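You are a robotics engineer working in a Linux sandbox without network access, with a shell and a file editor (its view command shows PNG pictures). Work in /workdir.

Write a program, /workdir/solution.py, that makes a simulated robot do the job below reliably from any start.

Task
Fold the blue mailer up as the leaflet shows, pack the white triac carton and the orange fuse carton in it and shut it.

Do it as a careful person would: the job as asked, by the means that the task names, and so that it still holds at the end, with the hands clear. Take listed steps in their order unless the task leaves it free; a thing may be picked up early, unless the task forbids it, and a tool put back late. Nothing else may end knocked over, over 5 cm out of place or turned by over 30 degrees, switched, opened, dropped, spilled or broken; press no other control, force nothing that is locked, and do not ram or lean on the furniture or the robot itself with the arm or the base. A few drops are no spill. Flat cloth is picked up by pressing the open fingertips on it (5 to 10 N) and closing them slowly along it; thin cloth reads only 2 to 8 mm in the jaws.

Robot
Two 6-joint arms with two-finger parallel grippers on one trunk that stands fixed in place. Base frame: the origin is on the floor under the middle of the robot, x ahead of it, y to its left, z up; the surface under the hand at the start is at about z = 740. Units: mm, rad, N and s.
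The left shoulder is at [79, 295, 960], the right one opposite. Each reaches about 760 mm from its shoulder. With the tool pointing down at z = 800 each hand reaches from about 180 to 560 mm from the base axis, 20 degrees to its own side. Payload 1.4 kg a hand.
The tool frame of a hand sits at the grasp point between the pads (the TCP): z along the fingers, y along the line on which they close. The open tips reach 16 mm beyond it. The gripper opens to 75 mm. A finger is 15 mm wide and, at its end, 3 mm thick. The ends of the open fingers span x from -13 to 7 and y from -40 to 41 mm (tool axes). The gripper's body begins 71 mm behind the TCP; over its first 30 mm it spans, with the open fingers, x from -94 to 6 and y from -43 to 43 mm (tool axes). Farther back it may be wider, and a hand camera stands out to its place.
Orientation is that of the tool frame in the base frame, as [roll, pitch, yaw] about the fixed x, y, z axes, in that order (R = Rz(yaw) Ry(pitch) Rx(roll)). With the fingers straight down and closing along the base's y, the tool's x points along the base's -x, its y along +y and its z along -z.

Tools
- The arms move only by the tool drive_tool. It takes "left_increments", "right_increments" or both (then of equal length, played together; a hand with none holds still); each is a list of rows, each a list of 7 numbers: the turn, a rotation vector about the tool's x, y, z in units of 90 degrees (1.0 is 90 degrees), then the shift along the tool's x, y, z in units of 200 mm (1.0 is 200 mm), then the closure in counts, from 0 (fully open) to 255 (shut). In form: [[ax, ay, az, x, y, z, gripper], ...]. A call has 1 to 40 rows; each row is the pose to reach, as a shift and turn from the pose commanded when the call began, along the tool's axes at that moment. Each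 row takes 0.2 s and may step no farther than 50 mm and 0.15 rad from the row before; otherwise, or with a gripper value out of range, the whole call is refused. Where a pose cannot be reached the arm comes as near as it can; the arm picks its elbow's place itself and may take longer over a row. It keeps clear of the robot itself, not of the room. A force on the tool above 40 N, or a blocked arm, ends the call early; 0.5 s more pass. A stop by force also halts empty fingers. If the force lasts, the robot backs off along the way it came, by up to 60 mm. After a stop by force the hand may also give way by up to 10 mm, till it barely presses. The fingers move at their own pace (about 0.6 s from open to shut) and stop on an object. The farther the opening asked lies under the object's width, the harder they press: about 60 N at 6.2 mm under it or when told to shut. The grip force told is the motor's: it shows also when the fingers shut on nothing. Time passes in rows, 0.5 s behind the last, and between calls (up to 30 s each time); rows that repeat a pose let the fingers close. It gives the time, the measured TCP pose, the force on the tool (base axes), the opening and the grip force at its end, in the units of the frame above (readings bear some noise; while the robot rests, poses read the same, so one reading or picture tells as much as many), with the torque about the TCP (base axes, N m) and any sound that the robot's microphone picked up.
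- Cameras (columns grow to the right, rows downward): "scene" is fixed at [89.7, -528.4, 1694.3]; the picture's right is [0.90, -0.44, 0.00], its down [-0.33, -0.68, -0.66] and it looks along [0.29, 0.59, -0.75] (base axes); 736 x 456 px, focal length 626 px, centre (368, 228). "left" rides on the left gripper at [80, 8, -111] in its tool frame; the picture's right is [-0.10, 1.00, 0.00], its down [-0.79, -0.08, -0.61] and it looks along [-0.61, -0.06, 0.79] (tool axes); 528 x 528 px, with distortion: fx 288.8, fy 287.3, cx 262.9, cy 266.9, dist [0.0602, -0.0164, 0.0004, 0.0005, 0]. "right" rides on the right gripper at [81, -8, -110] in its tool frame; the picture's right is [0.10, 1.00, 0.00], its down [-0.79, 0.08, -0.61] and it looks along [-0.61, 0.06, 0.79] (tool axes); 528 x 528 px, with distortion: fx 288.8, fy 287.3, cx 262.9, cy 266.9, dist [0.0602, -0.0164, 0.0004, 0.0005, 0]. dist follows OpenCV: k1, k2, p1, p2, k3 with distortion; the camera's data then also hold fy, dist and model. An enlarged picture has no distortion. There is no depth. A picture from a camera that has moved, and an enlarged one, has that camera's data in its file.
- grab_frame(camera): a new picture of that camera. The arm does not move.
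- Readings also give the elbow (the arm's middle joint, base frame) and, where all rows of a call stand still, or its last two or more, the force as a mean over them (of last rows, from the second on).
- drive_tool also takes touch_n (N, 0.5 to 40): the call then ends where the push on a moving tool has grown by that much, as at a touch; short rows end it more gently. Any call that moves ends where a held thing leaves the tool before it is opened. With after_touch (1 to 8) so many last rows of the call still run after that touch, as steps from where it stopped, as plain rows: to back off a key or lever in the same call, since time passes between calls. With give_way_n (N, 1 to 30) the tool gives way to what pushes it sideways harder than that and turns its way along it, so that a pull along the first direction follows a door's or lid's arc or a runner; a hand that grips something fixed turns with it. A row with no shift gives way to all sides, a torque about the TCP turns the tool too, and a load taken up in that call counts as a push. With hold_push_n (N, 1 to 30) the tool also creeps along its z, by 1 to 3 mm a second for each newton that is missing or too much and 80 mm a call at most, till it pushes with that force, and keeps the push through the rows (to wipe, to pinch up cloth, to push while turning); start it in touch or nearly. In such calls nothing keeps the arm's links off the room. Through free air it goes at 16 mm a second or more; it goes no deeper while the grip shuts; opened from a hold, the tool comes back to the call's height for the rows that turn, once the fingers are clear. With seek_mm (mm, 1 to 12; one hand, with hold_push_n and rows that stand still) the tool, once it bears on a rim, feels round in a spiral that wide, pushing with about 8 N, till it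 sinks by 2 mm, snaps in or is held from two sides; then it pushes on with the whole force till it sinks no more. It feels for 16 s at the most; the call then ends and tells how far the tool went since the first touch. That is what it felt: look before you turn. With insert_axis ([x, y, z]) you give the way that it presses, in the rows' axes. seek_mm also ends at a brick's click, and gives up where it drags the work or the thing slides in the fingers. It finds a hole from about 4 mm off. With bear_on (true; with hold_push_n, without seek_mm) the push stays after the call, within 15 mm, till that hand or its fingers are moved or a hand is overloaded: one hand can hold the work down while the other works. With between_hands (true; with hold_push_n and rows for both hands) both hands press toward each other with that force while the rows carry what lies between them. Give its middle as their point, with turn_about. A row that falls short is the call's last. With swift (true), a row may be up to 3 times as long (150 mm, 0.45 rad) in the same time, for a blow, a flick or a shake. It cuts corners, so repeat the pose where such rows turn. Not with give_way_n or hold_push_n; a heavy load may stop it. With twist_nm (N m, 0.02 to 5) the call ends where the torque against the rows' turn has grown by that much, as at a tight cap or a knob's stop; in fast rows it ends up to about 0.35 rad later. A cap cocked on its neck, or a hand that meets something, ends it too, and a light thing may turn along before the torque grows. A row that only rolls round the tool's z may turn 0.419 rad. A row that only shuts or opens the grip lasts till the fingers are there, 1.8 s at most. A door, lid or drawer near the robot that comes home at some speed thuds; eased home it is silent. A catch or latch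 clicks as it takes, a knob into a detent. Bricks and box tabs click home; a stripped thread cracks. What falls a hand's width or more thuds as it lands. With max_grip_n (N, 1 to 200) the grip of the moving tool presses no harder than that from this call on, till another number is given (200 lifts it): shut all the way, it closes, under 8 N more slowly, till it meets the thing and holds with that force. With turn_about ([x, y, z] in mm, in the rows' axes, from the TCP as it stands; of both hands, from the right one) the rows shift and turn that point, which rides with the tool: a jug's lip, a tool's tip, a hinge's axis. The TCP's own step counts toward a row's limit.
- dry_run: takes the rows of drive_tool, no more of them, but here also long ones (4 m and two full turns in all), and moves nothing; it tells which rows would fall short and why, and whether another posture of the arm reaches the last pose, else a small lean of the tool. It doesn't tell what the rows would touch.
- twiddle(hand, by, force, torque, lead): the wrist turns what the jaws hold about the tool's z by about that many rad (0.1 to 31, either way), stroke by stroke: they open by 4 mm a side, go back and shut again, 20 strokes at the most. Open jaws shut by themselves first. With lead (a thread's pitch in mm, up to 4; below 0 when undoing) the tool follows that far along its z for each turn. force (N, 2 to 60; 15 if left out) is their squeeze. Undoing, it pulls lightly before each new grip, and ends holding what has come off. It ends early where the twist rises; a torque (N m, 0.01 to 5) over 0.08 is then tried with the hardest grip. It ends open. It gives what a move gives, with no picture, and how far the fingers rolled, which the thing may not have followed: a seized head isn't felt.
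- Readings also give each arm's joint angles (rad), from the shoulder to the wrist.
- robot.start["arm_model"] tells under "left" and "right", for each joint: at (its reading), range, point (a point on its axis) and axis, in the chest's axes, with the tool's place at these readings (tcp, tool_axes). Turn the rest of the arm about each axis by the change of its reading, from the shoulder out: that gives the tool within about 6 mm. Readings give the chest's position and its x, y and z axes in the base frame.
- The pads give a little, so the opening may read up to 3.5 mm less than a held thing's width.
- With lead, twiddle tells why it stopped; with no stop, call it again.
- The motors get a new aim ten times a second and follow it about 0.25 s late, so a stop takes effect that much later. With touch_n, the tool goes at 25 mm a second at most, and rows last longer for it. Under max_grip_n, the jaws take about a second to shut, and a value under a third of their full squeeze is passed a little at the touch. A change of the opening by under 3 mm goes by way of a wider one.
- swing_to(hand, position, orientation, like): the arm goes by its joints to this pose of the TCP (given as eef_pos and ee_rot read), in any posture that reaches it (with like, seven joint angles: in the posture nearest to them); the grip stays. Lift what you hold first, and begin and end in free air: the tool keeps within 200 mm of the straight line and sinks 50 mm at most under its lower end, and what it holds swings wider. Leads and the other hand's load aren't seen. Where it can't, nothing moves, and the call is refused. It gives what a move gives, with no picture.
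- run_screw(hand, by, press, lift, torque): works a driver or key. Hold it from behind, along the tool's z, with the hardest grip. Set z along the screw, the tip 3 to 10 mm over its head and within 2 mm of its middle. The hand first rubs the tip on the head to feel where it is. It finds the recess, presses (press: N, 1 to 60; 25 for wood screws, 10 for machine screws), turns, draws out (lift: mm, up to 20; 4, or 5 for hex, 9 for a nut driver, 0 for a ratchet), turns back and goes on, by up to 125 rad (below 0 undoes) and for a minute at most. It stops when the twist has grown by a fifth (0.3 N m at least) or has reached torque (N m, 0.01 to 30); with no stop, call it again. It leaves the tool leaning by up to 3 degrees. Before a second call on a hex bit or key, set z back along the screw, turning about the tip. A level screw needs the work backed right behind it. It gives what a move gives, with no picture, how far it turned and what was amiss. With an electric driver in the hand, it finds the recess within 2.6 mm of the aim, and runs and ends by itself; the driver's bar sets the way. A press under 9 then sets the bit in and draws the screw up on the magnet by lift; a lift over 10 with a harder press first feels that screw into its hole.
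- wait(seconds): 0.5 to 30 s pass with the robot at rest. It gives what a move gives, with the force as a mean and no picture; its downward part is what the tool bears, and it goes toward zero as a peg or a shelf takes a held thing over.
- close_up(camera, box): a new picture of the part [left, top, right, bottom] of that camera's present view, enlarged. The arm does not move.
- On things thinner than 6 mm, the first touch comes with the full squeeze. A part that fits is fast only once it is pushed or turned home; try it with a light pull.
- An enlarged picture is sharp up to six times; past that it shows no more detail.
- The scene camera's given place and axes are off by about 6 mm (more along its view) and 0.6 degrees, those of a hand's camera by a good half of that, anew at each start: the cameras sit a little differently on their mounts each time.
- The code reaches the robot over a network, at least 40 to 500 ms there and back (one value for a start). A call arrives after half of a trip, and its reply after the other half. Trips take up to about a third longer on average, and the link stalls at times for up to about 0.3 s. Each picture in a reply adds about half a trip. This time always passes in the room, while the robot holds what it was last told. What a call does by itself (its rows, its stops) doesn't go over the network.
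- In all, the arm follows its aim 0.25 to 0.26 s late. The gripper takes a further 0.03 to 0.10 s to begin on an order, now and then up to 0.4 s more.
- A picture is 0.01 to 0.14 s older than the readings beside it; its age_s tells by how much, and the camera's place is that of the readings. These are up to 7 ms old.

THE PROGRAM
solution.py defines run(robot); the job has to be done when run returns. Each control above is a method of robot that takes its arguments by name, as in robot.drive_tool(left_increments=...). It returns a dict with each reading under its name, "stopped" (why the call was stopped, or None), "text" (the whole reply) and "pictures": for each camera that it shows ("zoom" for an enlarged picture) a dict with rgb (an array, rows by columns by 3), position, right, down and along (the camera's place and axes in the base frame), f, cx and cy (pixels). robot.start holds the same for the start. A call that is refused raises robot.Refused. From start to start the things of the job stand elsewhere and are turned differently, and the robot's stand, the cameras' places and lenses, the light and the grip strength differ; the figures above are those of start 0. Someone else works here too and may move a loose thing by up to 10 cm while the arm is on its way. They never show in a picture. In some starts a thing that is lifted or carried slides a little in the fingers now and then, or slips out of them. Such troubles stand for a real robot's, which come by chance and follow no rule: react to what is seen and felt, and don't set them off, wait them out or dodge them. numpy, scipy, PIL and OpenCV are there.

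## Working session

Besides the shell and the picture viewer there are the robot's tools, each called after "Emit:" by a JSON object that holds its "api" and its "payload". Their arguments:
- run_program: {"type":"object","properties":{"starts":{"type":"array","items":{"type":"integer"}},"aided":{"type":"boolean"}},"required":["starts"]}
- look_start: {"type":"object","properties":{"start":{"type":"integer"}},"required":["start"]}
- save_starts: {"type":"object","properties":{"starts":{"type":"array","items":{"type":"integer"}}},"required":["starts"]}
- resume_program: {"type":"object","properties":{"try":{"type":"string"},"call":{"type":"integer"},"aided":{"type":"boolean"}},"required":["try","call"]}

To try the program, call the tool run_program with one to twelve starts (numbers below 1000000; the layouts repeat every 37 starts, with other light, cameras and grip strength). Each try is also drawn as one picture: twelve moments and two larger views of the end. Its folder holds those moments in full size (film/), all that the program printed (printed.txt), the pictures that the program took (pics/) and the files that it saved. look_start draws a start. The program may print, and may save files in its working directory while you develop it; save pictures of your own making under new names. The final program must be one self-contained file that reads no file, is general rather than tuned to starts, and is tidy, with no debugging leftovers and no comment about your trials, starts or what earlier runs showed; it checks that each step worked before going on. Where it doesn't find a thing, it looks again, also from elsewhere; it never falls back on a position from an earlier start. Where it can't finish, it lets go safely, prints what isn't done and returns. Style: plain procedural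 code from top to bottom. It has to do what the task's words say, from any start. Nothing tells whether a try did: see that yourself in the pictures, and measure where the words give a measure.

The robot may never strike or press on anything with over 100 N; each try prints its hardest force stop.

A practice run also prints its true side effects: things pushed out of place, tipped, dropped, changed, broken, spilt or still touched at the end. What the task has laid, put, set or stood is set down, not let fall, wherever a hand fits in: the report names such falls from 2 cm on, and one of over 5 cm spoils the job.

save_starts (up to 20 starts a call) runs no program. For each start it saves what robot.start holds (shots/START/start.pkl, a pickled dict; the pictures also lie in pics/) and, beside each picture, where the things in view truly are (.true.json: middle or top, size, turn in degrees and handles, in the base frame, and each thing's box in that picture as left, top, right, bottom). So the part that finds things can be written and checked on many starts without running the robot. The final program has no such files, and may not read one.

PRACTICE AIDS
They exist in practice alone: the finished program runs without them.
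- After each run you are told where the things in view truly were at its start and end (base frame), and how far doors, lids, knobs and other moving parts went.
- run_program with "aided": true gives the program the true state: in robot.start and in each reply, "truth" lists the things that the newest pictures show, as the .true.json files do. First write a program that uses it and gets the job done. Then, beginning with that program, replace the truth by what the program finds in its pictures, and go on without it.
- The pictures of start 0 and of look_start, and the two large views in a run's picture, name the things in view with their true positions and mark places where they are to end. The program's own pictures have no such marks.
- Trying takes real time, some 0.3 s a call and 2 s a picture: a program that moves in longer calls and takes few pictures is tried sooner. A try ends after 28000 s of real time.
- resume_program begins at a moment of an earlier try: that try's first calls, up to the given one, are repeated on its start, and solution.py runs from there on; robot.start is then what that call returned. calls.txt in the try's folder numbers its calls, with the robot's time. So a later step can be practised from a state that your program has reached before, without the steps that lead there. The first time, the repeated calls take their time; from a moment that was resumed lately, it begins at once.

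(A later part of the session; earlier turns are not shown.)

```bash
cd /workdir/src; cat f_box.py h_shut.py i_run.py
```

```text
# ------------------------------------------------------------------------------------------------ seeing the box
def dense_outline(corners):
    """A panel's outline with its corners and a point about every 5 mm."""
    corners = np.c_[corners, np.zeros(len(corners))]
    return np.vstack([np.linspace(a, b, int(np.linalg.norm(b - a) / 5) + 1, endpoint=False)
                      for a, b in zip(corners, np.roll(corners, -1, 0))])


OUTLINES = {name: dense_outline(panel[3]) for name, panel in PANELS.items()}
CREASES = list(PANELS)[1:]


def outlines_in(pic, shape):
    """Pixels on the outline of each panel's near face. A shape is the mailer's x, y, heading and fold angles."""
    seen, points = inv(pic["pose"]) @ planar(shape), []
    for name, F in panel_frames(dict(zip(CREASES, shape[3:]))).items():
        F = seen @ F
        points.append(at(F, OUTLINES[name] + CARD * UP * (F[:3, 2] @ F[:3, 3] < 0)))
    return np.split(project(pic, np.vstack(points)), np.cumsum([len(p) for p in points[:-1]]))


def closed(mask):
    return cv2.morphologyEx(np.uint8(mask), cv2.MORPH_CLOSE, np.ones((7, 7), np.uint8))


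def silhouette(pic, outlines):
    mask = np.zeros(pic["rgb"].shape[:2], np.uint8)
    for outline in outlines:
        cv2.fillPoly(mask, [np.int32(np.clip(outline, -3000, 3000) * 8)], 1, shift=3)
    return closed(mask)


def distances(mask):
    return cv2.distanceTransform(np.uint8(mask == 0), cv2.DIST_L2, 5)


def card_in(pic):
    """Which pixels show blue card, and which show something else than card or a hand."""
    hidden, seen = np.uint8(np.isnan(pic["image"][..., 0])), inv(pic["pose"]) @ pic["other hand"]
    for finger in fingers(pic["other gap"]):
        points = at(seen, np.vstack([finger, HAND_CORNERS[:4]]))
        if points[:, 2].min() > 20:
            cv2.fillConvexPoly(hidden, cv2.convexHull(np.int32(project(pic, points))), 1)
    card = closed(cv2.medianBlur(np.uint8(blueness(pic["image"]) > 0.2), 3)) > 0
    return card & (hidden == 0), ~card & (hidden == 0)


def fit_shape(pic, expected, leeway):
    """The shape near the expected one whose outline fits the picture, and the share of that outline which does."""
    card, plain = card_in(pic)
    vote = np.float32(plain) - np.float32(card)
    outside = cv2.GaussianBlur(distances(card) - distances(plain) + 0.5 * -vote - 0.4, (0, 0), 0.7)
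    known = distances(~card & ~plain) * np.pad(np.ones(np.subtract(card.shape, 6), np.float32), 3)

    def cost(shape):
        return np.sum(vote * silhouette(pic, outlines_in(pic, shape))) + 12 * np.sum(((shape - expected) / leeway) ** 2)

    shape, loose = expected, np.flatnonzero(leeway > 4)
    for step in (4, 2, 1, 2, 1, 0.5, 0.25):
        for k in loose:
            tries = [shape + step * n * min(leeway[k], 12) * np.eye(len(shape))[k] for n in (0, -1, 1, -2, 2)]
            shape = min(tries, key=cost)
    for scale in (5, 3, 1.5, 1):
        outlines = outlines_in(pic, shape)
        pixels = np.vstack(outlines)[None]
        rim = (sample(distances(silhouette(pic, outlines) == 0), pixels)[0] < 1.6) & (sample(known, pixels)[0] > 3)
        if rim.sum() < 60:
            return expected, 0.0

        def misses(v):
            across = np.nan_to_num(sample(outside, np.vstack(outlines_in(pic, v))[None, rim])[0]) / scale
            return np.r_[np.sign(across) * np.sqrt(np.log1p(across ** 2)), (v - expected) / leeway]

        fit = least_squares(misses, shape, jac=lambda v: np.transpose(
            [(misses(v + d) - misses(v - d)) / 0.5 for d in 0.25 * np.eye(len(v))]), max_nfev=5)
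        shape = fit.x
    return shape, np.mean(np.abs(fit.fun[:rim.sum()]) < 1.27)


def measure(pic, folded):
    """Updates the mailer's place and fold angles from a picture; `folded` gives the angles that the panels just
    worked on should have. Tells whether the mailer was seen."""
    angles = {**state["angles"], **folded}
    expected = np.r_[planar_values(state["mailer"]), [angles.get(name, 0.0) for name in CREASES]]
    shape, agreement = fit_shape(pic, expected, np.r_[20, 20, 6, [15 if name in folded else 2 for name in CREASES]])
    if agreement > 0.6:
        state["mailer"], state["angles"] = planar(shape), dict(zip(CREASES, shape[3:]))
    return agreement > 0.6


def ear_angle(pic, hand, wall):
    """The angle at which an ear's brown top edge shows best against the blue around it."""
    name = "%s %s ear" % (hand, wall)
    edge = along_edges([(104, 114.8, 0), (117.4, 113.6, 0), (142.6, 99.6, 0)], 3, False)[0]
    edge = edge * (OUT[hand], 1 if wall == "back" else -1, 0)

    def contrast(angle):
        F = state["mailer"] @ panel_frames({**state["angles"], name: angle})[name]
        blue = np.nan_to_num(blueness(colours_at(pic, at(F, edge[:, None] + np.arange(-6, 10)[:, None] * UP))))
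        return np.mean(np.minimum(blue[:, 0], blue[:, -1]) - blue[:, 3:-3].min(1))

    return max(range(-15, 125, 5), key=contrast)


def stand_by(hand):
    """Takes a hand to where it waits, up and out beside the box."""
    travel(hand, tool((220 * OUT[hand], -20, 130), (25 * OUT[hand], -15), 20 * OUT[hand]), dwell=0)


def view_box(hand, out, ahead, height):
    """A picture of the box from this place on the hand's side of it."""
    s, M = OUT[hand], state["mailer"]
    rise(hand)
    travel(hand, viewing(at(M, (out * s, ahead, height)), at(M, (35 * s, 10, 35)), M[:3, :3] @ (s, -0.8, 0)), gap=75)
    return shoot(hand)


def look(hand, folded=()):
    """Measures the mailer, from one place after another till it is seen. Gives the picture."""
    for eye in ((200, -160, 250), (240, -100, 300), (170, -170, 340)):
        pic = view_box(hand, *eye)
        if measure(pic, dict(folded)):
            stand_by(hand)
            return pic
    raise RuntimeError("the mailer was lost from sight")


def stands(hand, folded, tolerance=15):
    """Looks whether the panels have these angles."""
    look(hand, folded)
    return all(abs(state["angles"][name] - angle) < tolerance for name, angle in folded.items())


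def persist(complaint, step, *arguments):
    """Repeats a step till it tells that it has worked."""
    if not any(step(*arguments) for _ in range(3)):
        raise RuntimeError(complaint)


# ------------------------------------------------------------------------------------------------ packing
def packing_pose(x, y=4, heading=0):
    """The pose of the hand that holds a carton at this place on the box's floor."""
    return tool((x + GRIP_OFFSET * sin(heading), y - GRIP_OFFSET * cos(heading), CARD + 7), (0, -30), heading)


def put_inside(name, x):
    T = packing_pose(x)
    set_down(name, T)
    T = state["aim"]["right"]
    go("right", shifted(T, (0, -15, 55)), tool((30, -35, 120), (0, -30)))
    grip("right", 75)


def carry_in(name, x):
    """Picks a carton up, lifts it over the side wall and sets it down in the box."""
    if pick_up(name, lambda carton: packing_grasp(carton, state["mailer"])) is None:
        return
    way = ((190, -12, 40), (140, -12, 70), (44, -12, 70), (35, -4, 36), (x, 0, 28 if x > 0 or state["inside"] else 14))
    if carry(name, *(shifted(packing_pose(0), shift) for shift in way)):
        return put_inside(name, x)
    rise("right")
    grip("right", 75, max_grip_n=200)


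def move_aside(name):
    """Takes a carton from the middle of the box's floor to its side."""
    x, y, heading = state["inside"][name]
    T = packing_pose(x, y, heading)
    travel("right", shifted(T, (0, -15, 85)), gap=2 * CARTONS[name][1] + 18)
    if take(name, T):
        carry(name, above(T, 10))
    put_inside(name, np.copysign(35, x))


def look_inside():
    """Finds the cartons that lie flat on the box's floor: their x, y and heading in the mailer's frame."""
    grid = table_grid(np.arange(-80, 69), np.arange(-37, 51), CARD + CARTON_HEIGHT - TABLE).swapaxes(0, 1)
    pic = view_box("right", 150, -110, 260)
    colours, free = colours_at(pic, at(state["mailer"], grid)), np.ones(grid.shape[:2], np.uint8)
    bright = colours[..., 0] > 0.45 * np.nanpercentile(pic["image"][..., 0], 90)
    state["inside"] = {}
    for name, mask in (("orange", blueness(colours) < -0.25), ("white", bright)):
        for contour in cv2.findContours(free * mask, cv2.RETR_EXTERNAL, cv2.CHAIN_APPROX_SIMPLE)[0]:
            outline = cv2.convexHull(contour)
            if cv2.contourArea(outline) > 2.6 * np.prod(CARTONS[name]):
                centre, _, angle = cv2.minAreaRect(outline)
                state["inside"][name] = (*(grid[0, 0, :2] + centre), (angle + 45) % 90 - 45)
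                free = cv2.erode(cv2.fillConvexPoly(free, outline, 0), np.ones((7, 7), np.uint8))
    look("right")


def pack():
    rest("left")
    for _ in range(9):
        outside = [name for name in CARTONS if name not in state["inside"]]
        if not outside:
            return
        packed, (x, _, _) = next(iter(state["inside"].items()), (None, (32, 0, 0)))
        if abs(x) < 22:
            move_aside(packed)
        else:
            clear_cartons(outside[:1], state["mailer"])
            carry_in(outside[0], -np.copysign(35, x))
        look_inside()
    raise RuntimeError("the cartons could not be put in the box")


# ------------------------------------------------------------------------------------------------ wings, flap and lid
def hold_front(hand):
    s, F = OUT[hand], panel_frames({"front": 87})["front"]
    T = pose(at(F, (27 * s, -85, CARD / 2)), along_panel(F, (0, 1), (s, 0), 47))
    travel(hand, shifted(T, (90 * s, 0, 70)), dwell=0, gap=26)
    go(hand, shifted(T, (20 * s, 0, 50)))
    go(hand, T, speed=90)
    grip(hand, 0, 3)
    go(hand, (T, (0, 0, -10)), speed=40)
    return pinching(hand)


def leave_front(hand):
    go(hand, state["aim"][hand], speed=60)
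    grip(hand, 26, 3)
    draw_back(hand, (20 * OUT[hand], 0, 50), (130 * OUT[hand], 10, 80))


def hold_top(hand):
    s = OUT[hand]
    T = tool((89.5 * s, 0, 64), (36 * s, -10))
    travel(hand, shifted(T, (50 * s, -10, 50)), dwell=0, gap=0)
    press_down(hand, T, 16, above(T, 10))


def leave_top(hand):
    draw_back(hand, (80 * OUT[hand], -10, 60))


def pinch_and_turn(hand, name, spot, slant, peak, lid_give):
    """Pinches a panel that hangs on the upright lid and breaks its crease."""
    def stop(angle):
        F = panel_frames({"back": 88, "lid": np.interp(angle, [0, 27, 60], [0, lid_give, 0]), name: angle})[name]
        return pose(at(F, (*spot, CARD / 2)), along_panel(F, (0, -1), (OUT[hand], 0), slant))

    travel(hand, shifted(backed_off(stop(0), 70), (0, -15, 0)), dwell=0, gap=40)
    go(hand, backed_off(stop(0), 50))
    go(hand, stop(0), speed=90)
    grip(hand, 0, 3)
    if not pinching(hand):
        return withdraw(hand)
    go(hand, *map(stop, (10, 20, 27)), speed=80)
    go(hand, *map(stop, np.linspace(38, peak, 5)), speed=80, dwell=3)
    go(hand, *map(stop, np.linspace(peak, 42, 4)[1:]), speed=120)
    grip(hand, 30, 3)
    go(hand, backed_off(state["aim"][hand], 45))
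    return True


def sweeping(hand, name, spot, slant, tilt, angle, force=0, clear=0, behind=9, give=0):
    """One fingertip on the outside of a panel that hangs on the lid, and the other finger behind the lid."""
    angles = {"back": 87 + min(give, 4), "lid": max(give - 4, 0), name: angle}
    frames = panel_frames(angles)
    R = along_panel(panel_frames({**angles, name: tilt})[name], (0, -1), (OUT[hand], 0), slant)
    tip = at(frames[name], (*spot, -clear - 1.8 * (angle < 90)))
    gap = max(at(inv(frames["lid"]), tip)[2] + behind, 0)
    return pose(tip, R, fingertip(R, frames["lid"][:3, 2], gap)), force * frames[name][:3, 2], gap


def sweep(hand, stop, start, peak, give):
    """Pushes a panel of the lid on from where it rests; the lid gives way forward by up to `give` meanwhile."""
    def pushing(angle):
        return stop(angle, 2, give=give * np.interp(angle, [45, 70, 90, 115], [1, 0.8, 0.5, 0]))

    T, _, gap = stop(start - 8, clear=10)
    go(hand, (backed_off(T, 45), NO_FORCE, gap), T)
    go(hand, stop(start, 1, give=give / 2), pushing(start + 5), pushing(start + 15), speed=70)
    go(hand, pushing(76), pushing(90), speed=70)
    go(hand, *map(pushing, np.linspace(90, peak, 4)[1:]), speed=70)


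def fold_wing(hand):
    """Breaks a wing's crease, then squeezes the wing against the lid, so that it comes to rest square."""
    s, name = OUT[hand], hand + " wing"
    stop = partial(sweeping, hand, name, (121 * s, 176), 62, 10)
    if hold_front(other(hand)) and (state["angles"][name] > 20 or pinch_and_turn(hand, name, (106 * s, 176), 45, 75, 0)):
        sweep(hand, stop, 40, 135, 0)
        go(hand, stop(156, behind=0), speed=50, dwell=15)
        go(hand, *map(stop, (135, 115, 100, 85)), stop(80, clear=12), speed=90)
        go(hand, shifted(state["aim"][hand], (25 * s, 0, 0)), tool((170 * s, 0, 150), (45 * s, -15), 70 * s))
    leave_front(other(hand))
    stand_by(other(hand))
    return stands(hand, {name: 90}, 20)


def lid_in_fingers():
    """The lid angle that the left hand's fingertips allow, how far along the lid they are, the flap's angle, and how
    far down the flap the other fingertip is."""
    T = in_mailer("left")
    on_flap, on_lid = sorted((at(T, (4, s * read_gap("left") / 2, TIP[2]))[1:] - (55.5, 63.3) for s in (-1, 1)),
                             key=lambda point: point[0])
    along = np.linalg.norm(on_lid)
    lid = np.degrees(np.arctan2(-on_lid[0], on_lid[1]) + np.arcsin(CARD / 2 / along))
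    way = on_flap - 110 * np.array([-sin(lid), cos(lid)])
    down = np.linalg.norm(way)
    return lid, along, np.degrees(np.arctan2(-way[0], way[1]) + np.arcsin(min(CARD / 2 / down, 1))) % 360 - lid, down


def shut_lid():
    """The left hand folds the flap, and brings the lid down with the flap held under it, so that the flap goes in
    behind the front wall. Then it lets the flap go and presses the lid home."""
    tucked = 118

    def stop(lid, lean, flap, force, extra=0.0, along=None, gap=None):
        frames = panel_frames({"back": min(91, 87 + lid), "lid": max(lid - 4, 0), "flap": flap})
        inside = frames["lid"][:3, 2]
        R = along_panel(panel_frames({"back": 90, "lid": lean})["lid"], (0, -1), (-1, 0), 35)
        if along is None:
            across, on_flap = R[:, 1] * np.sign(R[:, 1] @ inside), at(frames["flap"], (-26, 265.4, 0))
            gap = at(inv(frames["lid"]), on_flap)[2] / (across @ inside)
            tip, gap = on_flap - gap * across, gap + extra
        else:
            tip = at(frames["lid"], (-26, 118.4 + along, 0))
        return pose(tip, R, fingertip(R, -inside, gap, 4)), force * inside, gap

    hold_top("right")
    travel("left", tool((-130, 20, 250), (-35, -10), -70), dwell=0)
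    pinch_and_turn("left", "flap", (-46, 250), 42, 80, 10)
    sweep("left", partial(sweeping, "left", "flap", (-26, 265), 35, 0), 42, 116, 19)
    extra = 0.0
    for aim, lean, force in ((4, -5, 0), (14, 3, 1.5), (24, 12, 2.5), (34, 21, 2.5), (44, 30, 1.5), (54, 38, 1.2),
                             (61, 43, 1.2), (66, 47, 1.2), (71, 50, 1.2)):
        for _ in range(3):
            go("left", stop(aim, lean, tucked, force, extra), speed=50)
            lid, along, flap, down = lid_in_fingers()
            extra += np.radians(flap - tucked) * down / 2
            if abs(flap - tucked) < 6:
                break
        if lid > 67:
            break
    last = partial(stop, along=along, gap=60)
    go("left", last(73, 25, 104, 1.5, gap=36), last(74, 10, 101, 1.5, gap=44), last(75, 8, 101, 1.5), speed=50)
    for aim, force in ((84, 3), (93, 4), (93, 10)):
        go("left", last(aim, 8, 90, force), speed=50)
    pause(5)
    go("left", last(93, 8, 90, 0), last(88, 8, 90, 0), speed=40)
    go("left", above(state["aim"]["left"], 60), speed=60)
    leave_top("right")
    stand_by("right")
    state["angles"]["flap"] = 90
    return stands("left", {"lid": 90}, 8)


def close_box():
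    for hand in ("right", "left"):
        persist("the %s wing of the lid does not stay folded" % hand, fold_wing, hand)
        save("wing" + hand)
    if not shut_lid():
        raise RuntimeError("the lid does not stay shut")


# ------------------------------------------------------------------------------------------------ the job
def let_go():
    """Sets down a carton that is still held, frees the fingers and takes both hands away."""
    for name in CARTONS:
        if state["gap"]["right"] == 0 and holds(name):
            T = state["aim"]["right"]
            set_down(name, above(T, TABLE + 8 - at(T, TIP)[2]))
    for hand in HANDS:
        go(hand, state["aim"][hand], speed=60)
        grip(hand, min(read_gap(hand) + 20, 75), max_grip_n=200)
        rise(hand, 130)
    for hand in HANDS:
        rest(hand)


def run(robot):
    begin(robot)
    to_do = [("fold the mailer", fold_box), ("pack the cartons", pack), ("shut the lid", close_box)]
    try:
        while to_do:
            to_do[0][1]()
            to_do.pop(0)
        print("The mailer is folded, packed and shut.")
    except (RuntimeError, robot.Refused) as trouble:
        print("Not done: %s (%s)." % (", ".join(name for name, _ in to_do), trouble))
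    let_go()
```

```bash
cd /workdir/src; cat d_table.py e_lay.py; cat z_dbg.py z_exp.py ../dev/z_full.py
```

```text
# ------------------------------------------------------------------------------------------------ the table
def brightness_step(pic, along, across, axis):
    """The place along one axis of the base frame where the bright table top borders on the dark floor."""
    grid = table_grid(along, across) if axis == 0 else table_grid(across, along).swapaxes(0, 1)
    colours = colours_at(pic, grid)
    light = np.where(blueness(colours) < 0.1, np.log(colours[..., 0] + 10), np.nan)
    rise = np.nansum(np.clip(light[4:] - light[:-4], -0.3, 0.3), axis=1)
    return along[2 + int(np.median(np.flatnonzero(rise > 0.9 * rise.max())))]


def find_table():
    """Measures the table's front edge and left end."""
    look_at("left", 340, 330)
    pic = shoot("left")
    rest("left")
    look_at("right", 330, -170)
    front = brightness_step(shoot("right"), np.arange(150, 450, 2), np.arange(-350, 50, 4), 0)
    state["table"] = front, brightness_step(pic, np.arange(600, 200, -2), np.arange(front, front + 250, 4), 1)


MAP_X, MAP_Y = np.arange(150, 800, 3), np.arange(-480, 200, 3)
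MAP = table_grid(MAP_X, MAP_Y)


def bare_table(pics):
    """Which cells of the map one of the pictures shows as bare table."""
    top = (MAP[..., 0] > state["table"][0] + 5) & (MAP[..., 0] < state["table"][0] + 430)
    bare = np.zeros(top.shape, bool)
    for pic in pics:
        colours = colours_at(pic, MAP)
        logs = np.log(colours + 10)
        tint = logs - logs.mean(-1, keepdims=True)
        tint -= np.median(tint[top & (blueness(colours) < 0.1)], axis=0)
        bare |= (np.linalg.norm(tint, axis=-1) < 0.07) & (np.hypot(*np.gradient(logs[..., 1])) < 0.09)
    return top & (cv2.medianBlur(np.uint8(bare), 3) > 0)


# ------------------------------------------------------------------------------------------------ seeing the cartons
CARTONS = {"white": (37.5, 24.0), "orange": (33.0, 22.0)}  # half length and half width
CARTON_HEIGHT = 18.0
# A carton's top as blocks (left, right, low, high) with what each adds to the brightness in blue light:
# the rim, the label, the bar code's ground, its bars, its digits and two lines of print.
FACES = {
    "white": [(-37.5, 37.5, -24, 24, 0.45), (-33.3, 33.3, -20.7, 20.7, -0.1), (-27, 27.3, -18, -0.7, 0.15),
              (-23, 23.7, -13.7, -2.2, -0.55), (-15, 15.5, -17.5, -14.7, -0.4),
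              (-29.7, 4.2, 11.5, 16.2, -0.38), (8, 28.5, 11.5, 16.2, -0.38), (-29.7, -6.7, 4, 8.7, -0.38)],
    "orange": [(-33, 33, -22, 22, -0.35), (-29.3, 29.3, -19, 19, 0.7), (-24.3, 24, -16.7, -0.7, 0.15),
               (-20.7, 20, -12.7, -2, -0.55), (-14, 14.5, -16, -13.2, -0.4),
               (-26.5, 25, 11, 16.2, -0.35), (-26.5, -15.5, 3, 8.2, -0.3), (-9.2, 11.7, 3, 8.2, -0.35)],
}


def on_carton(name, points, margin=0.0):
    """Which points, given in the carton's frame, lie within its outline."""
    return np.all(np.abs(points[..., :2]) < np.add(CARTONS[name], margin), axis=-1)


def carton_face(name, points):
    x, y = points[..., 0], points[..., 1]
    return sum(light * np.prod([(1 + np.tanh(d / 1.9)) / 2 for d in (x - left, right - x, y - low, high - y)], axis=0)
               for left, right, low, high, light in FACES[name])


def likeness(image, pattern, mask):
    """The correlation of a pattern with each part of an image that has gaps; -1 where too little of it is seen."""
    seen, image = np.float64(~np.isnan(image)), np.nan_to_num(np.float64(image))
    count, a, aa, b, bb, ab = (cv2.filter2D(u, -1, v * mask, borderType=cv2.BORDER_CONSTANT) for u, v in (
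        (seen, 1.0), (image, 1.0), (image ** 2, 1.0), (seen, pattern), (seen, pattern ** 2), (image, pattern)))
    spread = np.abs((aa * count - a * a + 9 * count ** 2) * (bb * count - b * b))
    return np.where(count > 0.8 * mask.sum(), (ab * count - a * b) / np.sqrt(spread + 1e-6), -1)


def fit_carton(name, place, grid, colours):
    """Refines a carton's place on a top view. Gives the share of the pattern that is left unexplained, and the pose."""
    for _ in range(2):
        part = on_carton(name, at(inv(planar(place)), grid), 1.5) & ~np.isnan(colours[..., 2])
        blue, points = colours[part][:, 2], grid[part]
        if len(blue) < 500:
            return 1.0, None
        shading = np.c_[points[:, :2] - place[:2], np.ones(len(blue))]
        blue = blue - shading @ np.linalg.lstsq(shading, blue, rcond=None)[0]

        def misses(v):
            terms = np.c_[carton_face(name, at(inv(planar(v)), points)), shading]
            return (terms @ np.linalg.lstsq(terms, blue, rcond=None)[0] - blue) / (blue.std() + 1e-6)

        fit = least_squares(misses, place, max_nfev=15)
        place = fit.x
    rim = colours[part & ~on_carton(name, at(inv(planar(place)), grid), -2)]
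    tint = np.median(blueness(rim)) if len(rim) else 0.0
    return (np.mean(fit.fun ** 2) if (tint < -0.2) == (name == "orange") else 1.0), planar(place)


def find_carton(pic, name, centre, reach):
    """The pose of a carton that the picture shows within reach of a point, or None."""
    fine, near = np.arange(-reach - 45, reach + 45, 1.5), np.arange(-45, 46, 3)
    grid = table_grid(centre[0] + fine, centre[1] + fine, CARTON_HEIGHT)
    colours = cv2.GaussianBlur(colours_at(pic, grid), (5, 5), 0.9)
    headings = np.arange(0, 360, 8)
    scores = np.array([likeness(colours[::2, ::2, 2], carton_face(name, points), on_carton(name, points, 1.5))
                       for points in (table_grid(near, near) @ rz(heading) for heading in headings)])
    fits = [(1.0, None)]
    while len(fits) < 4 and scores.max() > 0.5:
        k, i, j = np.unravel_index(scores.argmax(), scores.shape)
        fits.append(fit_carton(name, np.array([*grid[2 * i, 2 * j, :2], headings[k]]), grid, colours))
        scores[:, max(i - 8, 0):i + 8, max(j - 8, 0):j + 8] = -1
    misfit, T = min(fits, key=lambda fit: fit[0])
    return T if misfit < 0.5 else None


# ------------------------------------------------------------------------------------------------ handling the cartons
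# The right hand does all of this. It grips a carton across its width, a little toward the camera's end.
HAND_CORNERS = np.array([(x, y, -63) for x in (-95, 7) for y in (-43, 43)] + [(110, 0, -120), (-44, 0, -200)])
OPEN_HAND = np.vstack([*fingers(75), along_edges(HAND_CORNERS[[0, 1, 3, 2, 4, 5]], 10)[0]])
SURVEY_SPOTS = ((340, -170), (500, -130), (600, -230), (330, -320), (430, -60), (600, -80), (480, -330))
GRIP_OFFSET = 7.0


def survey(names):
    """Looks the table over till these cartons are found. Gives the pictures."""
    pics, missing = [], set(names)
    for k, (x, y) in enumerate(SURVEY_SPOTS * 2):
        if k > 3 and not missing:
            return pics
        if y > -100 and state["angles"]:
            continue
        look_at("right", x, y, 330 if k < len(SURVEY_SPOTS) else 280)
        pics.append(shoot("right"))
        for name in list(missing):
            T = find_carton(pics[-1], name, (x + 30, y), 250)
            if T is not None:
                state["cartons"][name] = T
                missing.remove(name)
    if missing:
        raise RuntimeError("the %s carton was not found" % missing.pop())
    return pics


def clear_of_box(T, box):
    """Whether the open hand keeps clear of a box that stands there, and of its upright lid."""
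    x, y, z = at(inv(box) @ T, OPEN_HAND).T
    return not np.any((abs(x) < 103) & (abs(y) < 66) & (z < 70) | (abs(x) < 150) & (abs(y - 65) < 35) & (z > 50))


def grasp_on(carton, leans, tilts, box):
    """The first pose with one of these leans and sideways tilts that grips a carton lying there and keeps clear of
    the box, or None."""
    for tilt in tilts:
        for lean in leans:
            grasp = frame((-GRIP_OFFSET, 0, 6 + abs(tilt) / 8), rx(tilt) @ DOWN @ ry(-lean)) @ frame(-TIP)
            options = [carton @ frame(R=rz(end)) @ grasp for end in (0, 180)]
            for T in sorted(options, key=lambda T: abs(joints_for("right", T)[0][5])):
                if (reachable("right", T, 0.06) and reachable("right", above(T, 40))
                        and at(T, HAND_CORNERS)[:, 0].min() > 190
                        and (box is None or all(clear_of_box(above(T, height), box) for height in (0, 45)))):
                    return T
    return None


def any_grasp(carton):
    return grasp_on(carton, (15, 25, 5, -10, 35, -25), (0, 5, -5, 9, -9), state["mailer"] if state["angles"] else None)


def packing_grasp(carton, box):
    return grasp_on(carton, (24, 30, 18), (0,), box)


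def pulling_pose(carton):
    """Shut fingertips on the near half of a carton's top, leaning back as far as the reach demands."""
    ahead = unit((carton[:3, 3] - FOOT["right"]) * (1, 1, 0))
    for lean in range(20, 58, 4):
        R = axes(sin(lean) * ahead - cos(lean) * UP, np.cross(ahead, UP))
        T = frame(at(carton, (0, 0, CARTON_HEIGHT + 1)) - 9 * ahead - R @ TIP, R)
        if reachable("right", above(T, 25), 0.06):
            break
    return T


def hover(name, choose):
    """Goes to just above a carton and looks again, till it lies where the hand expects it. Gives the pose that
    `choose` makes of its place, or None."""
    for _ in range(4):
        before = state["cartons"][name]
        T = choose(before)
        if T is None:
            return None
        rise("right", 80)
        travel("right", above(backed_off(T, 55), 10), gap=75)
        seen = find_carton(shoot("right"), name, before[:2, 3], 120)
        if seen is None:
            return None
        state["cartons"][name] = seen
        U = choose(seen)
        if U is not None and rows_needed(T, U, 15, 0.2) == 1:
            return U
    return None


def holds(name):
    return abs(read_gap("right") - 2 * CARTONS[name][1] + 1) < 5 and state["reply"]["right_finger_force"] > 8


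def carry(name, *stops):
    """Takes the held carton from stop to stop. Tells whether it is still held at the end."""
    for T in stops:
        if holds(name):
            travel("right", T, speed=120, dwell=0)
    return holds(name)


def take(name, T):
    """Lowers the open hand to the pose T and, unless a finger lands on something, grips the carton there."""
    go("right", above(T, 30), above(T, 8), speed=90, dwell=2)
    if at(true_pose("right"), TIP)[2] < at(T, TIP)[2] + 14:
        go("right", T, speed=90, dwell=2)
        grip("right", 0, 6, max_grip_n=25)
    return holds(name)


def pick_up(name, choose):
    """Lifts a carton just clear of the things on the table. Gives the tool's pose in its frame, or None."""
    T = hover(name, choose)
    if T is None:
        return None
    take(name, T)
    go("right", above(T, 40), speed=90)
    if holds(name):
        return inv(state["cartons"][name]) @ T
    grip("right", 75, max_grip_n=200)
    return None


def set_down(name, T):
    """Lowers the held carton till it bears, with the tool near the pose T, and lets go."""
    if holds(name):
        go("right", above(T, 8), (T, (0, 0, -2.5)), speed=50, dwell=2)
    grip("right", 2 * CARTONS[name][1] + 9, 3, max_grip_n=200)
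    T = state["aim"]["right"]
    go("right", above(T, 4), above(T, 30), speed=70)


# ------------------------------------------------------------------------------------------------ laying out the work
def working_place():
    """Where both hands reach all of the mailer, its flap is clear of the leaflet at the back of the table, and the
    fingers that work on its rims miss the table's edges."""
    front, left = state["table"]
    x = min((x for x in range(340, 420) if 143 < x - front < 160 or 50 < x - front < 100), default=412,
            key=lambda x: abs(x - 378))
    y = min((y for y in range(100, 150) if 170 < left - y < 209 or left - y > 249), default=100,
            key=lambda y: abs(y - 124 + (x - 378) / 4))
    return planar((x, y, -88))


def drag_path(goal, steps):
    start, way = planar_values(state["mailer"]), planar_values(goal) - planar_values(state["mailer"])
    way[2] = (way[2] + 180) % 360 - 180
    return [planar(start + t * way) for t in np.linspace(0, 1, steps + 1)]


def needed_for_folding(goal):
    """The cells of the map that the blank sweeps on its way, and those where a carton would hinder the hands."""
    swept = np.any([panel_at(at(inv(T), MAP)) > 0 for T in drag_path(goal, 12)[2:]], axis=0)
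    x, y = np.moveaxis(at(inv(goal), MAP)[..., :2], -1, 0)
    return swept, (x < 215) | ((x < 320) & (np.abs(y) < 95))


def room(blocked):
    """Each cell's distance from the nearest blocked one."""
    return 3 * cv2.distanceTransform(np.uint8(~blocked), cv2.DIST_L2, 5)


def cell_of(points):
    index = np.round((np.asarray(points)[..., :2] - MAP[0, 0, :2]) / 3).astype(int)
    return tuple(np.moveaxis(np.clip(index, 0, np.array(MAP.shape[:2]) - 1), -1, 0))


def park(name, space, allowed, goal):
    """Carries a carton to a near and roomy spot from which it can be packed."""
    hold = pick_up(name, any_grasp)
    if hold is None:
        return
    start = state["cartons"][name]
    spots = MAP[::3, ::3][(allowed & (space > 46))[::3, ::3]]
    cost = np.linalg.norm(spots - start[:3, 3], axis=1) - 6 * np.minimum(space[cell_of(spots)], 65)
    for spot in spots[np.argsort(cost)]:
        radial = np.degrees(np.arctan2(*(spot - FOOT["right"])[1::-1]))
        for heading in (radial, radial + 180):
            place = planar((*spot[:2], heading))
            if reachable("right", above(place @ hold, 40), 0.08) and all(
                    packing_grasp(place @ frame(off), goal) is not None for off in 12 * np.r_[np.eye(3)[:2], -np.eye(3)[:2]]):
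                carry(name, above(place @ hold, 40))
                return set_down(name, place @ hold)
    set_down(name, start @ hold)
    raise RuntimeError("there is no free spot for the %s carton" % name)


def pull_closer(name, space):
    """Slides a carton that is too far off to be gripped toward the arm, with the fingertips on its top."""
    T = hover(name, pulling_pose)
    if T is None:
        return
    start, spots = state["cartons"][name][:3, 3], MAP[::3, ::3].reshape(-1, 3)
    reach = np.linalg.norm(spots[:, :2] - FOOT["right"][:2], axis=1)
    tightest = space[cell_of(np.linspace(start, spots, 20)[4:])].min(0)
    cost = 0.3 * np.linalg.norm(spots - start, axis=1) + np.maximum(reach - 505, 0) - 6 * np.minimum(tightest, 40)
    spot = spots[np.where(reach < np.linalg.norm(start[:2] - FOOT["right"][:2]) - 30, cost, np.inf).argmin()]
    U, press = frame(spot - start) @ T, -4 * UP
    pull = press + 1.2 * state["mailer"][:3, :3].T @ unit(spot - start)
    go("right", above(T, 12), gap=0, dwell=3)
    go("right", (T, press), (T, pull), (U, pull), (U, press), speed=50)
    go("right", above(U, 30))


def clear_cartons(names, goal):
    """Sees to it that these cartons lie where they can be gripped for packing, and out of the way of the folding."""
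    swept, hindering = needed_for_folding(goal)
    for _ in range(10):
        bare, cartons = bare_table(survey(names)), {name: state["cartons"][name] for name in names}
        covers = {name: on_carton(name, at(inv(T), MAP), 8) for name, T in cartons.items()}
        amiss = [name for name, T in cartons.items() if packing_grasp(T, goal) is None
                 or not state["angles"] and ((swept & covers[name]).any() or hindering[cell_of(T[:3, 3])])]
        if not amiss:
            return
        name = min(amiss, key=lambda name: cartons[name][0, 3])
        blocked = (~bare | np.any(list(covers.values()), axis=0)) & ~on_carton(name, at(inv(cartons[name]), MAP), 16)
        if any_grasp(cartons[name]) is None:
            pull_closer(name, room(blocked))
        else:
            park(name, room(blocked | swept), room(hindering) > 12, goal)
    raise RuntimeError("the cartons could not be put where they can be gripped")


def beside_ear(hand, place, clear=0, height=0):
    """Shut fingertips on the table at the end of a back ear, as upright as the reach allows."""
    tip = at(place, (OUT[hand] * (144.5 + clear), 76, height))
    ahead = (tip - FOOT[hand]) * (1, 1, 0)
    lean = np.interp(np.linalg.norm(ahead), [430, 640], [0, 30])
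    R = axes(sin(lean) * unit(ahead) - cos(lean) * UP - 0.1 * OUT[hand] * place[:3, 0], -place[:3, 1])
    return frame(tip + 5 * sin(lean) * UP - R @ TIP, R)


def drag_blank(goal):
    """Slides the flat blank to its working place, held lightly between the fingertips of both hands."""
    start = state["mailer"]

    def holding(hand, place, way=NO_FORCE):
        force = -2 * OUT[hand] * place[:3, 0] - 2 * UP + np.asarray(way)
        return beside_ear(hand, place), start[:3, :3].T @ force

    for hand in HANDS:
        rise(hand)
        travel(hand, beside_ear(hand, start, 12, 60), gap=0, dwell=0)
    move({hand: [beside_ear(hand, start, 12, 10)] for hand in HANDS})
    move({hand: [(beside_ear(hand, start, 12), -2 * UP), holding(hand, start)] for hand in HANDS}, speed=25, dwell=2)
    spots = {hand: at(inv(start) @ true_pose(hand), TIP) for hand in HANDS}
    ways = {hand: at(goal, spot) - at(start, spot) for hand, spot in spots.items()}
    path = drag_path(goal, int(max(map(np.linalg.norm, ways.values())) / 9) + 1)[1:]
    move({hand: [holding(hand, T, 0.7 * unit(ways[hand])) for T in path] for hand in HANDS}, speed=50, dwell=2)
    aim = goal
    for _ in range(3):
        left, right = (at(inv(goal) @ true_pose(hand), TIP) - spots[hand] for hand in HANDS)
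        off = np.array([*(left + right)[:2] / 2, np.degrees((right - left)[1] / 289)])
        if np.all(np.abs(off) < (2.5, 2, 0.8)):
            break
        aim = aim @ frame((*-0.7 * off[:2], 0), rz(-0.7 * off[2]))
        move({hand: [holding(hand, aim, 0.7 * unit(ways[hand]))] for hand in HANDS}, speed=30, dwell=2)
    move({hand: [beside_ear(hand, goal, 8, 2), beside_ear(hand, goal, 12, 50)] for hand in HANDS}, speed=80)
    state["mailer"] = goal
    rest("right")


def lies_at(goal):
    return np.all(np.abs(planar_values(inv(goal) @ state["mailer"])) < (7, 4, 2.5))


def lay_out():
    """Calibrates the arms on the blank, makes room for it and brings it to its working place."""
    rest("right")
    calibrate(4)
    find_table()
    goal = working_place()
    clear_cartons(CARTONS, goal)
    rest("right")
    calibrate(0)
    for _ in range(6):
        if lies_at(goal):
            calibrate(6)
            if lies_at(goal):
                return True
        drag_blank(goal)
        calibrate(0)
    raise RuntimeError("the flat mailer could not be brought to its working place")
# ======== development hooks
import pickle, sys, os, time
from PIL import Image
np.set_printoptions(precision=1,suppress=True,linewidth=200)
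OFF=[0];TRU={};SHOTS=[0];VERBOSE=[True];LASTTRUTH=[[]]
def callno(): return state['robot']._n-1+OFF[0]
def truth(n,r=None): return next((t for t in (r or {}).get('truth',LASTTRUTH[0]) if t['name']==n),None)
def tname(n): return n[12:].replace(' wall','').replace('wall ','').replace('lid wing','wing').replace('tuck ','')
def short(n): return n.replace('left ','L').replace('right ','R').replace(' ear','E')
TANG={}
def changes(r):
    out=[]
    for t in sorted(r.get('truth',[]),key=lambda t:t['name']):
        if 'now' in t and 'mailer' in t['name']:
            n=tname(t['name']);TANG[n]=t['now']
            if abs(t['now']-TRU.get(n,0))>1.5: out.append('%s=%.0f'%(short(n),t['now']));TRU[n]=t['now']
        elif t['name']=='blue mailer' or 'carton' in t['name']:
            v=np.array([*t['centre'],t['yaw'],t['tilt']]);TANG[t['name']]=v
            if t['name'] not in TRU or np.abs(v-TRU[t['name']]).max()>1.5: out.append('%s%s'%(t['name'].split()[0],v.astype(int).tolist()));TRU[t['name']]=v
    return ' '.join(out)
def felt(hand):
    q = joints_for(hand, read_pose(hand))[0]
    lag = joints_for(hand, state["command"][hand])[0] - q - state["way"][hand] * STICTION
    give = levers(hand, q) / STIFFNESS[:, None]
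    return state["mailer"][:3, :3].T @ np.linalg.lstsq(give / STICTION[:, None], lag / STICTION, rcond=None)[0]
def where():
    f=sys._getframe(2)
    while f.f_code.co_name in ('go','move','_move','grip','send','<lambda>','shoot','travel','rise'): f=f.f_back
    return '%s:%d'%(f.f_code.co_name,f.f_lineno)
class Spy:
    def __init__(s,robot): s.r=robot;s.start=robot.start;s.Refused=robot.Refused;s.tag=''
    @property
    def _n(s): return s.r._n
    def __getattr__(s,name):
        def call(**k):
            r=getattr(s.r,name)(**k)
            if 'truth' in r: LASTTRUTH[0]=r['truth']
            ex=[l for l in r['text'].split('\n') if l.startswith(('heard','stopped')) or 'short by' in l or 'leant' in l]
            if ex: print('   NOTE #%d'%callno(),[e[:150] for e in ex])
            if name=='grab_frame':
                c=changes(r)
                if c: print('      ',c)
            return r
        return call
_move=move;_grip=grip;_shoot=shoot
def tell(hands):
    s='%s #%d'%(where(),callno())
    for h in hands:
        Mi=inv(state['mailer']);tip=at(Mi@true_pose(h),TIP);aim=at(Mi@state['aim'][h],TIP)
        s+=' %s %s off %s F %s g%.1f/%.0f'%(h[0],np.round(tip).astype(int),np.round(tip-aim).astype(int),np.round(felt(h)).astype(int),read_gap(h),state['reply'][h+'_finger_force'])
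    c=changes(state['reply'])
    if VERBOSE[0] is True or (VERBOSE[0] and s.split(':')[0] in VERBOSE[0]): print(s,c)
    elif c: print('      ',c)
def move(paths,*a,**k):
    ok=_move(paths,*a,**k);tell(paths);return ok
def grip(hand,*a,**k):
    ok=_grip(hand,*a,**k);tell([hand]);return ok
def shoot(hand):
    pic=_shoot(hand);SHOTS[0]+=1
    d={k:v for k,v in pic.items() if k!='image'};d['hidden']=np.packbits(np.isnan(pic['image'][...,0]))
    d.update(truth=LASTTRUTH[0],tang=dict(TANG),mailer=state['mailer'],angles=dict(state['angles']),where=where(),call=callno(),joints=bent_joints(hand),table=state.get('table'),offset=state.get('offset'))
    pickle.dump(d,open('shot%03d.pkl'%callno(),'wb'));return pic
def save(tag):
    if tag=='laid': mark_offset()
    state['call']=callno();state['tang']=dict(TANG)
    slim={k:v for k,v in state.items() if k not in('robot',)}
    if tag not in ('cal',): slim['views']=[]
    pickle.dump(slim,open('state_%s.pkl'%tag,'wb'));print('SAVED',tag,'call',callno(),'t',state['reply']['time_s'])
def load(robot,path):
    state.update(pickle.load(open('/workdir/runs/'+path,'rb')));state.setdefault('clicks',0);state.setdefault('adrift',set());state['robot']=Spy(robot);OFF[0]=state.get('call',0);TANG.update(state.get('tang',{}))
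def peek():
    return state['robot'].grab_frame(camera='scene')
NS=[0]
def snap(tag,P=(0,0,30),half=170):
    p=peek()['pictures']['scene'];c=at(inv(camera_pose(p))@state['mailer'],P);uv=c[:2]/c[2]*p['f']+(p['cx'],p['cy']);w=half*p['f']/c[2]
    r=state['robot'].close_up(camera='scene',box=[int(uv[0]-w*1.6),int(uv[1]-w),int(uv[0]+w*1.6),int(uv[1]+w)]);NS[0]+=1
    im=r['pictures']['zoom']['rgb'];Image.fromarray(np.clip(im*min(2,200/np.percentile(im,90)),0,255).astype(np.uint8)).save('s%02d_%s.png'%(NS[0],tag))
_measure=measure
def measure(pic,folded):
    before=planar_values(state['mailer']);ok=_measure(pic,folded)
    s='  MEASURE #%d %s %s moved %s %s'%(callno(),pic['hand'][0],ok,planar_values(state['mailer'])-before,{short(n):round(state['angles'].get(n,0)) for n in folded})
    if state.get('offset') is not None and 'blue mailer' in TANG:
        s+=' err %s'%planar_values(inv(state['offset']@planar(TANG['blue mailer'][[0,1,3]]))@state['mailer'])
    print(s);return ok
_ear_angle=ear_angle
def ear_angle(pic,hand,wall):
    a=_ear_angle(pic,hand,wall);print('  EAR',hand,wall,a,TANG.get(hand+' '+wall+' ear'));return a
def mark_offset():
    if 'truth' not in peek(): return
    state['offset']=state['mailer']@inv(planar(TANG['blue mailer'][[0,1,3]]))
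import builtins
LOG=[None]
def print(*a,**k):
    s=' '.join(map(str,a))
    if LOG[0] is None: LOG[0]=open('log.txt','w')
    LOG[0].write(s+'\n');LOG[0].flush()
    if s.startswith(('Not done','The mailer','!')): builtins.print(s)
_run=run;_pack=pack;_close=close_box
def pack(): save('box');_pack();save('packed')
def allang():
    T=in_mailer('right');q=joints_for('right',read_pose('right'))[0];c=joints_for('right',state['command']['right'])[0]
    print('   ANG',{short(k):v for k,v in TANG.items() if k in('back','lid','right wing','right back ear')},TANG['blue mailer'],'q',np.degrees(q),'lag',np.degrees(c-q),'F',state['reply']['right_ft_force'])
_go=go
def go(hand,*a,**k):
    r=_go(hand,*a,**k)
    if sys._getframe(1).f_code.co_name=='fold_back' and hand=='right' and at(in_mailer('right'),TIP)[1]<20:
        p=shoot('left');allang()
    return r
_pause=pause
def pause(s):
    _pause(s);shoot('left');allang()
def run(robot):
    load(robot,'060_start12/state_front.pkl');fold_back()
def run(robot): _run(Spy(robot))
```

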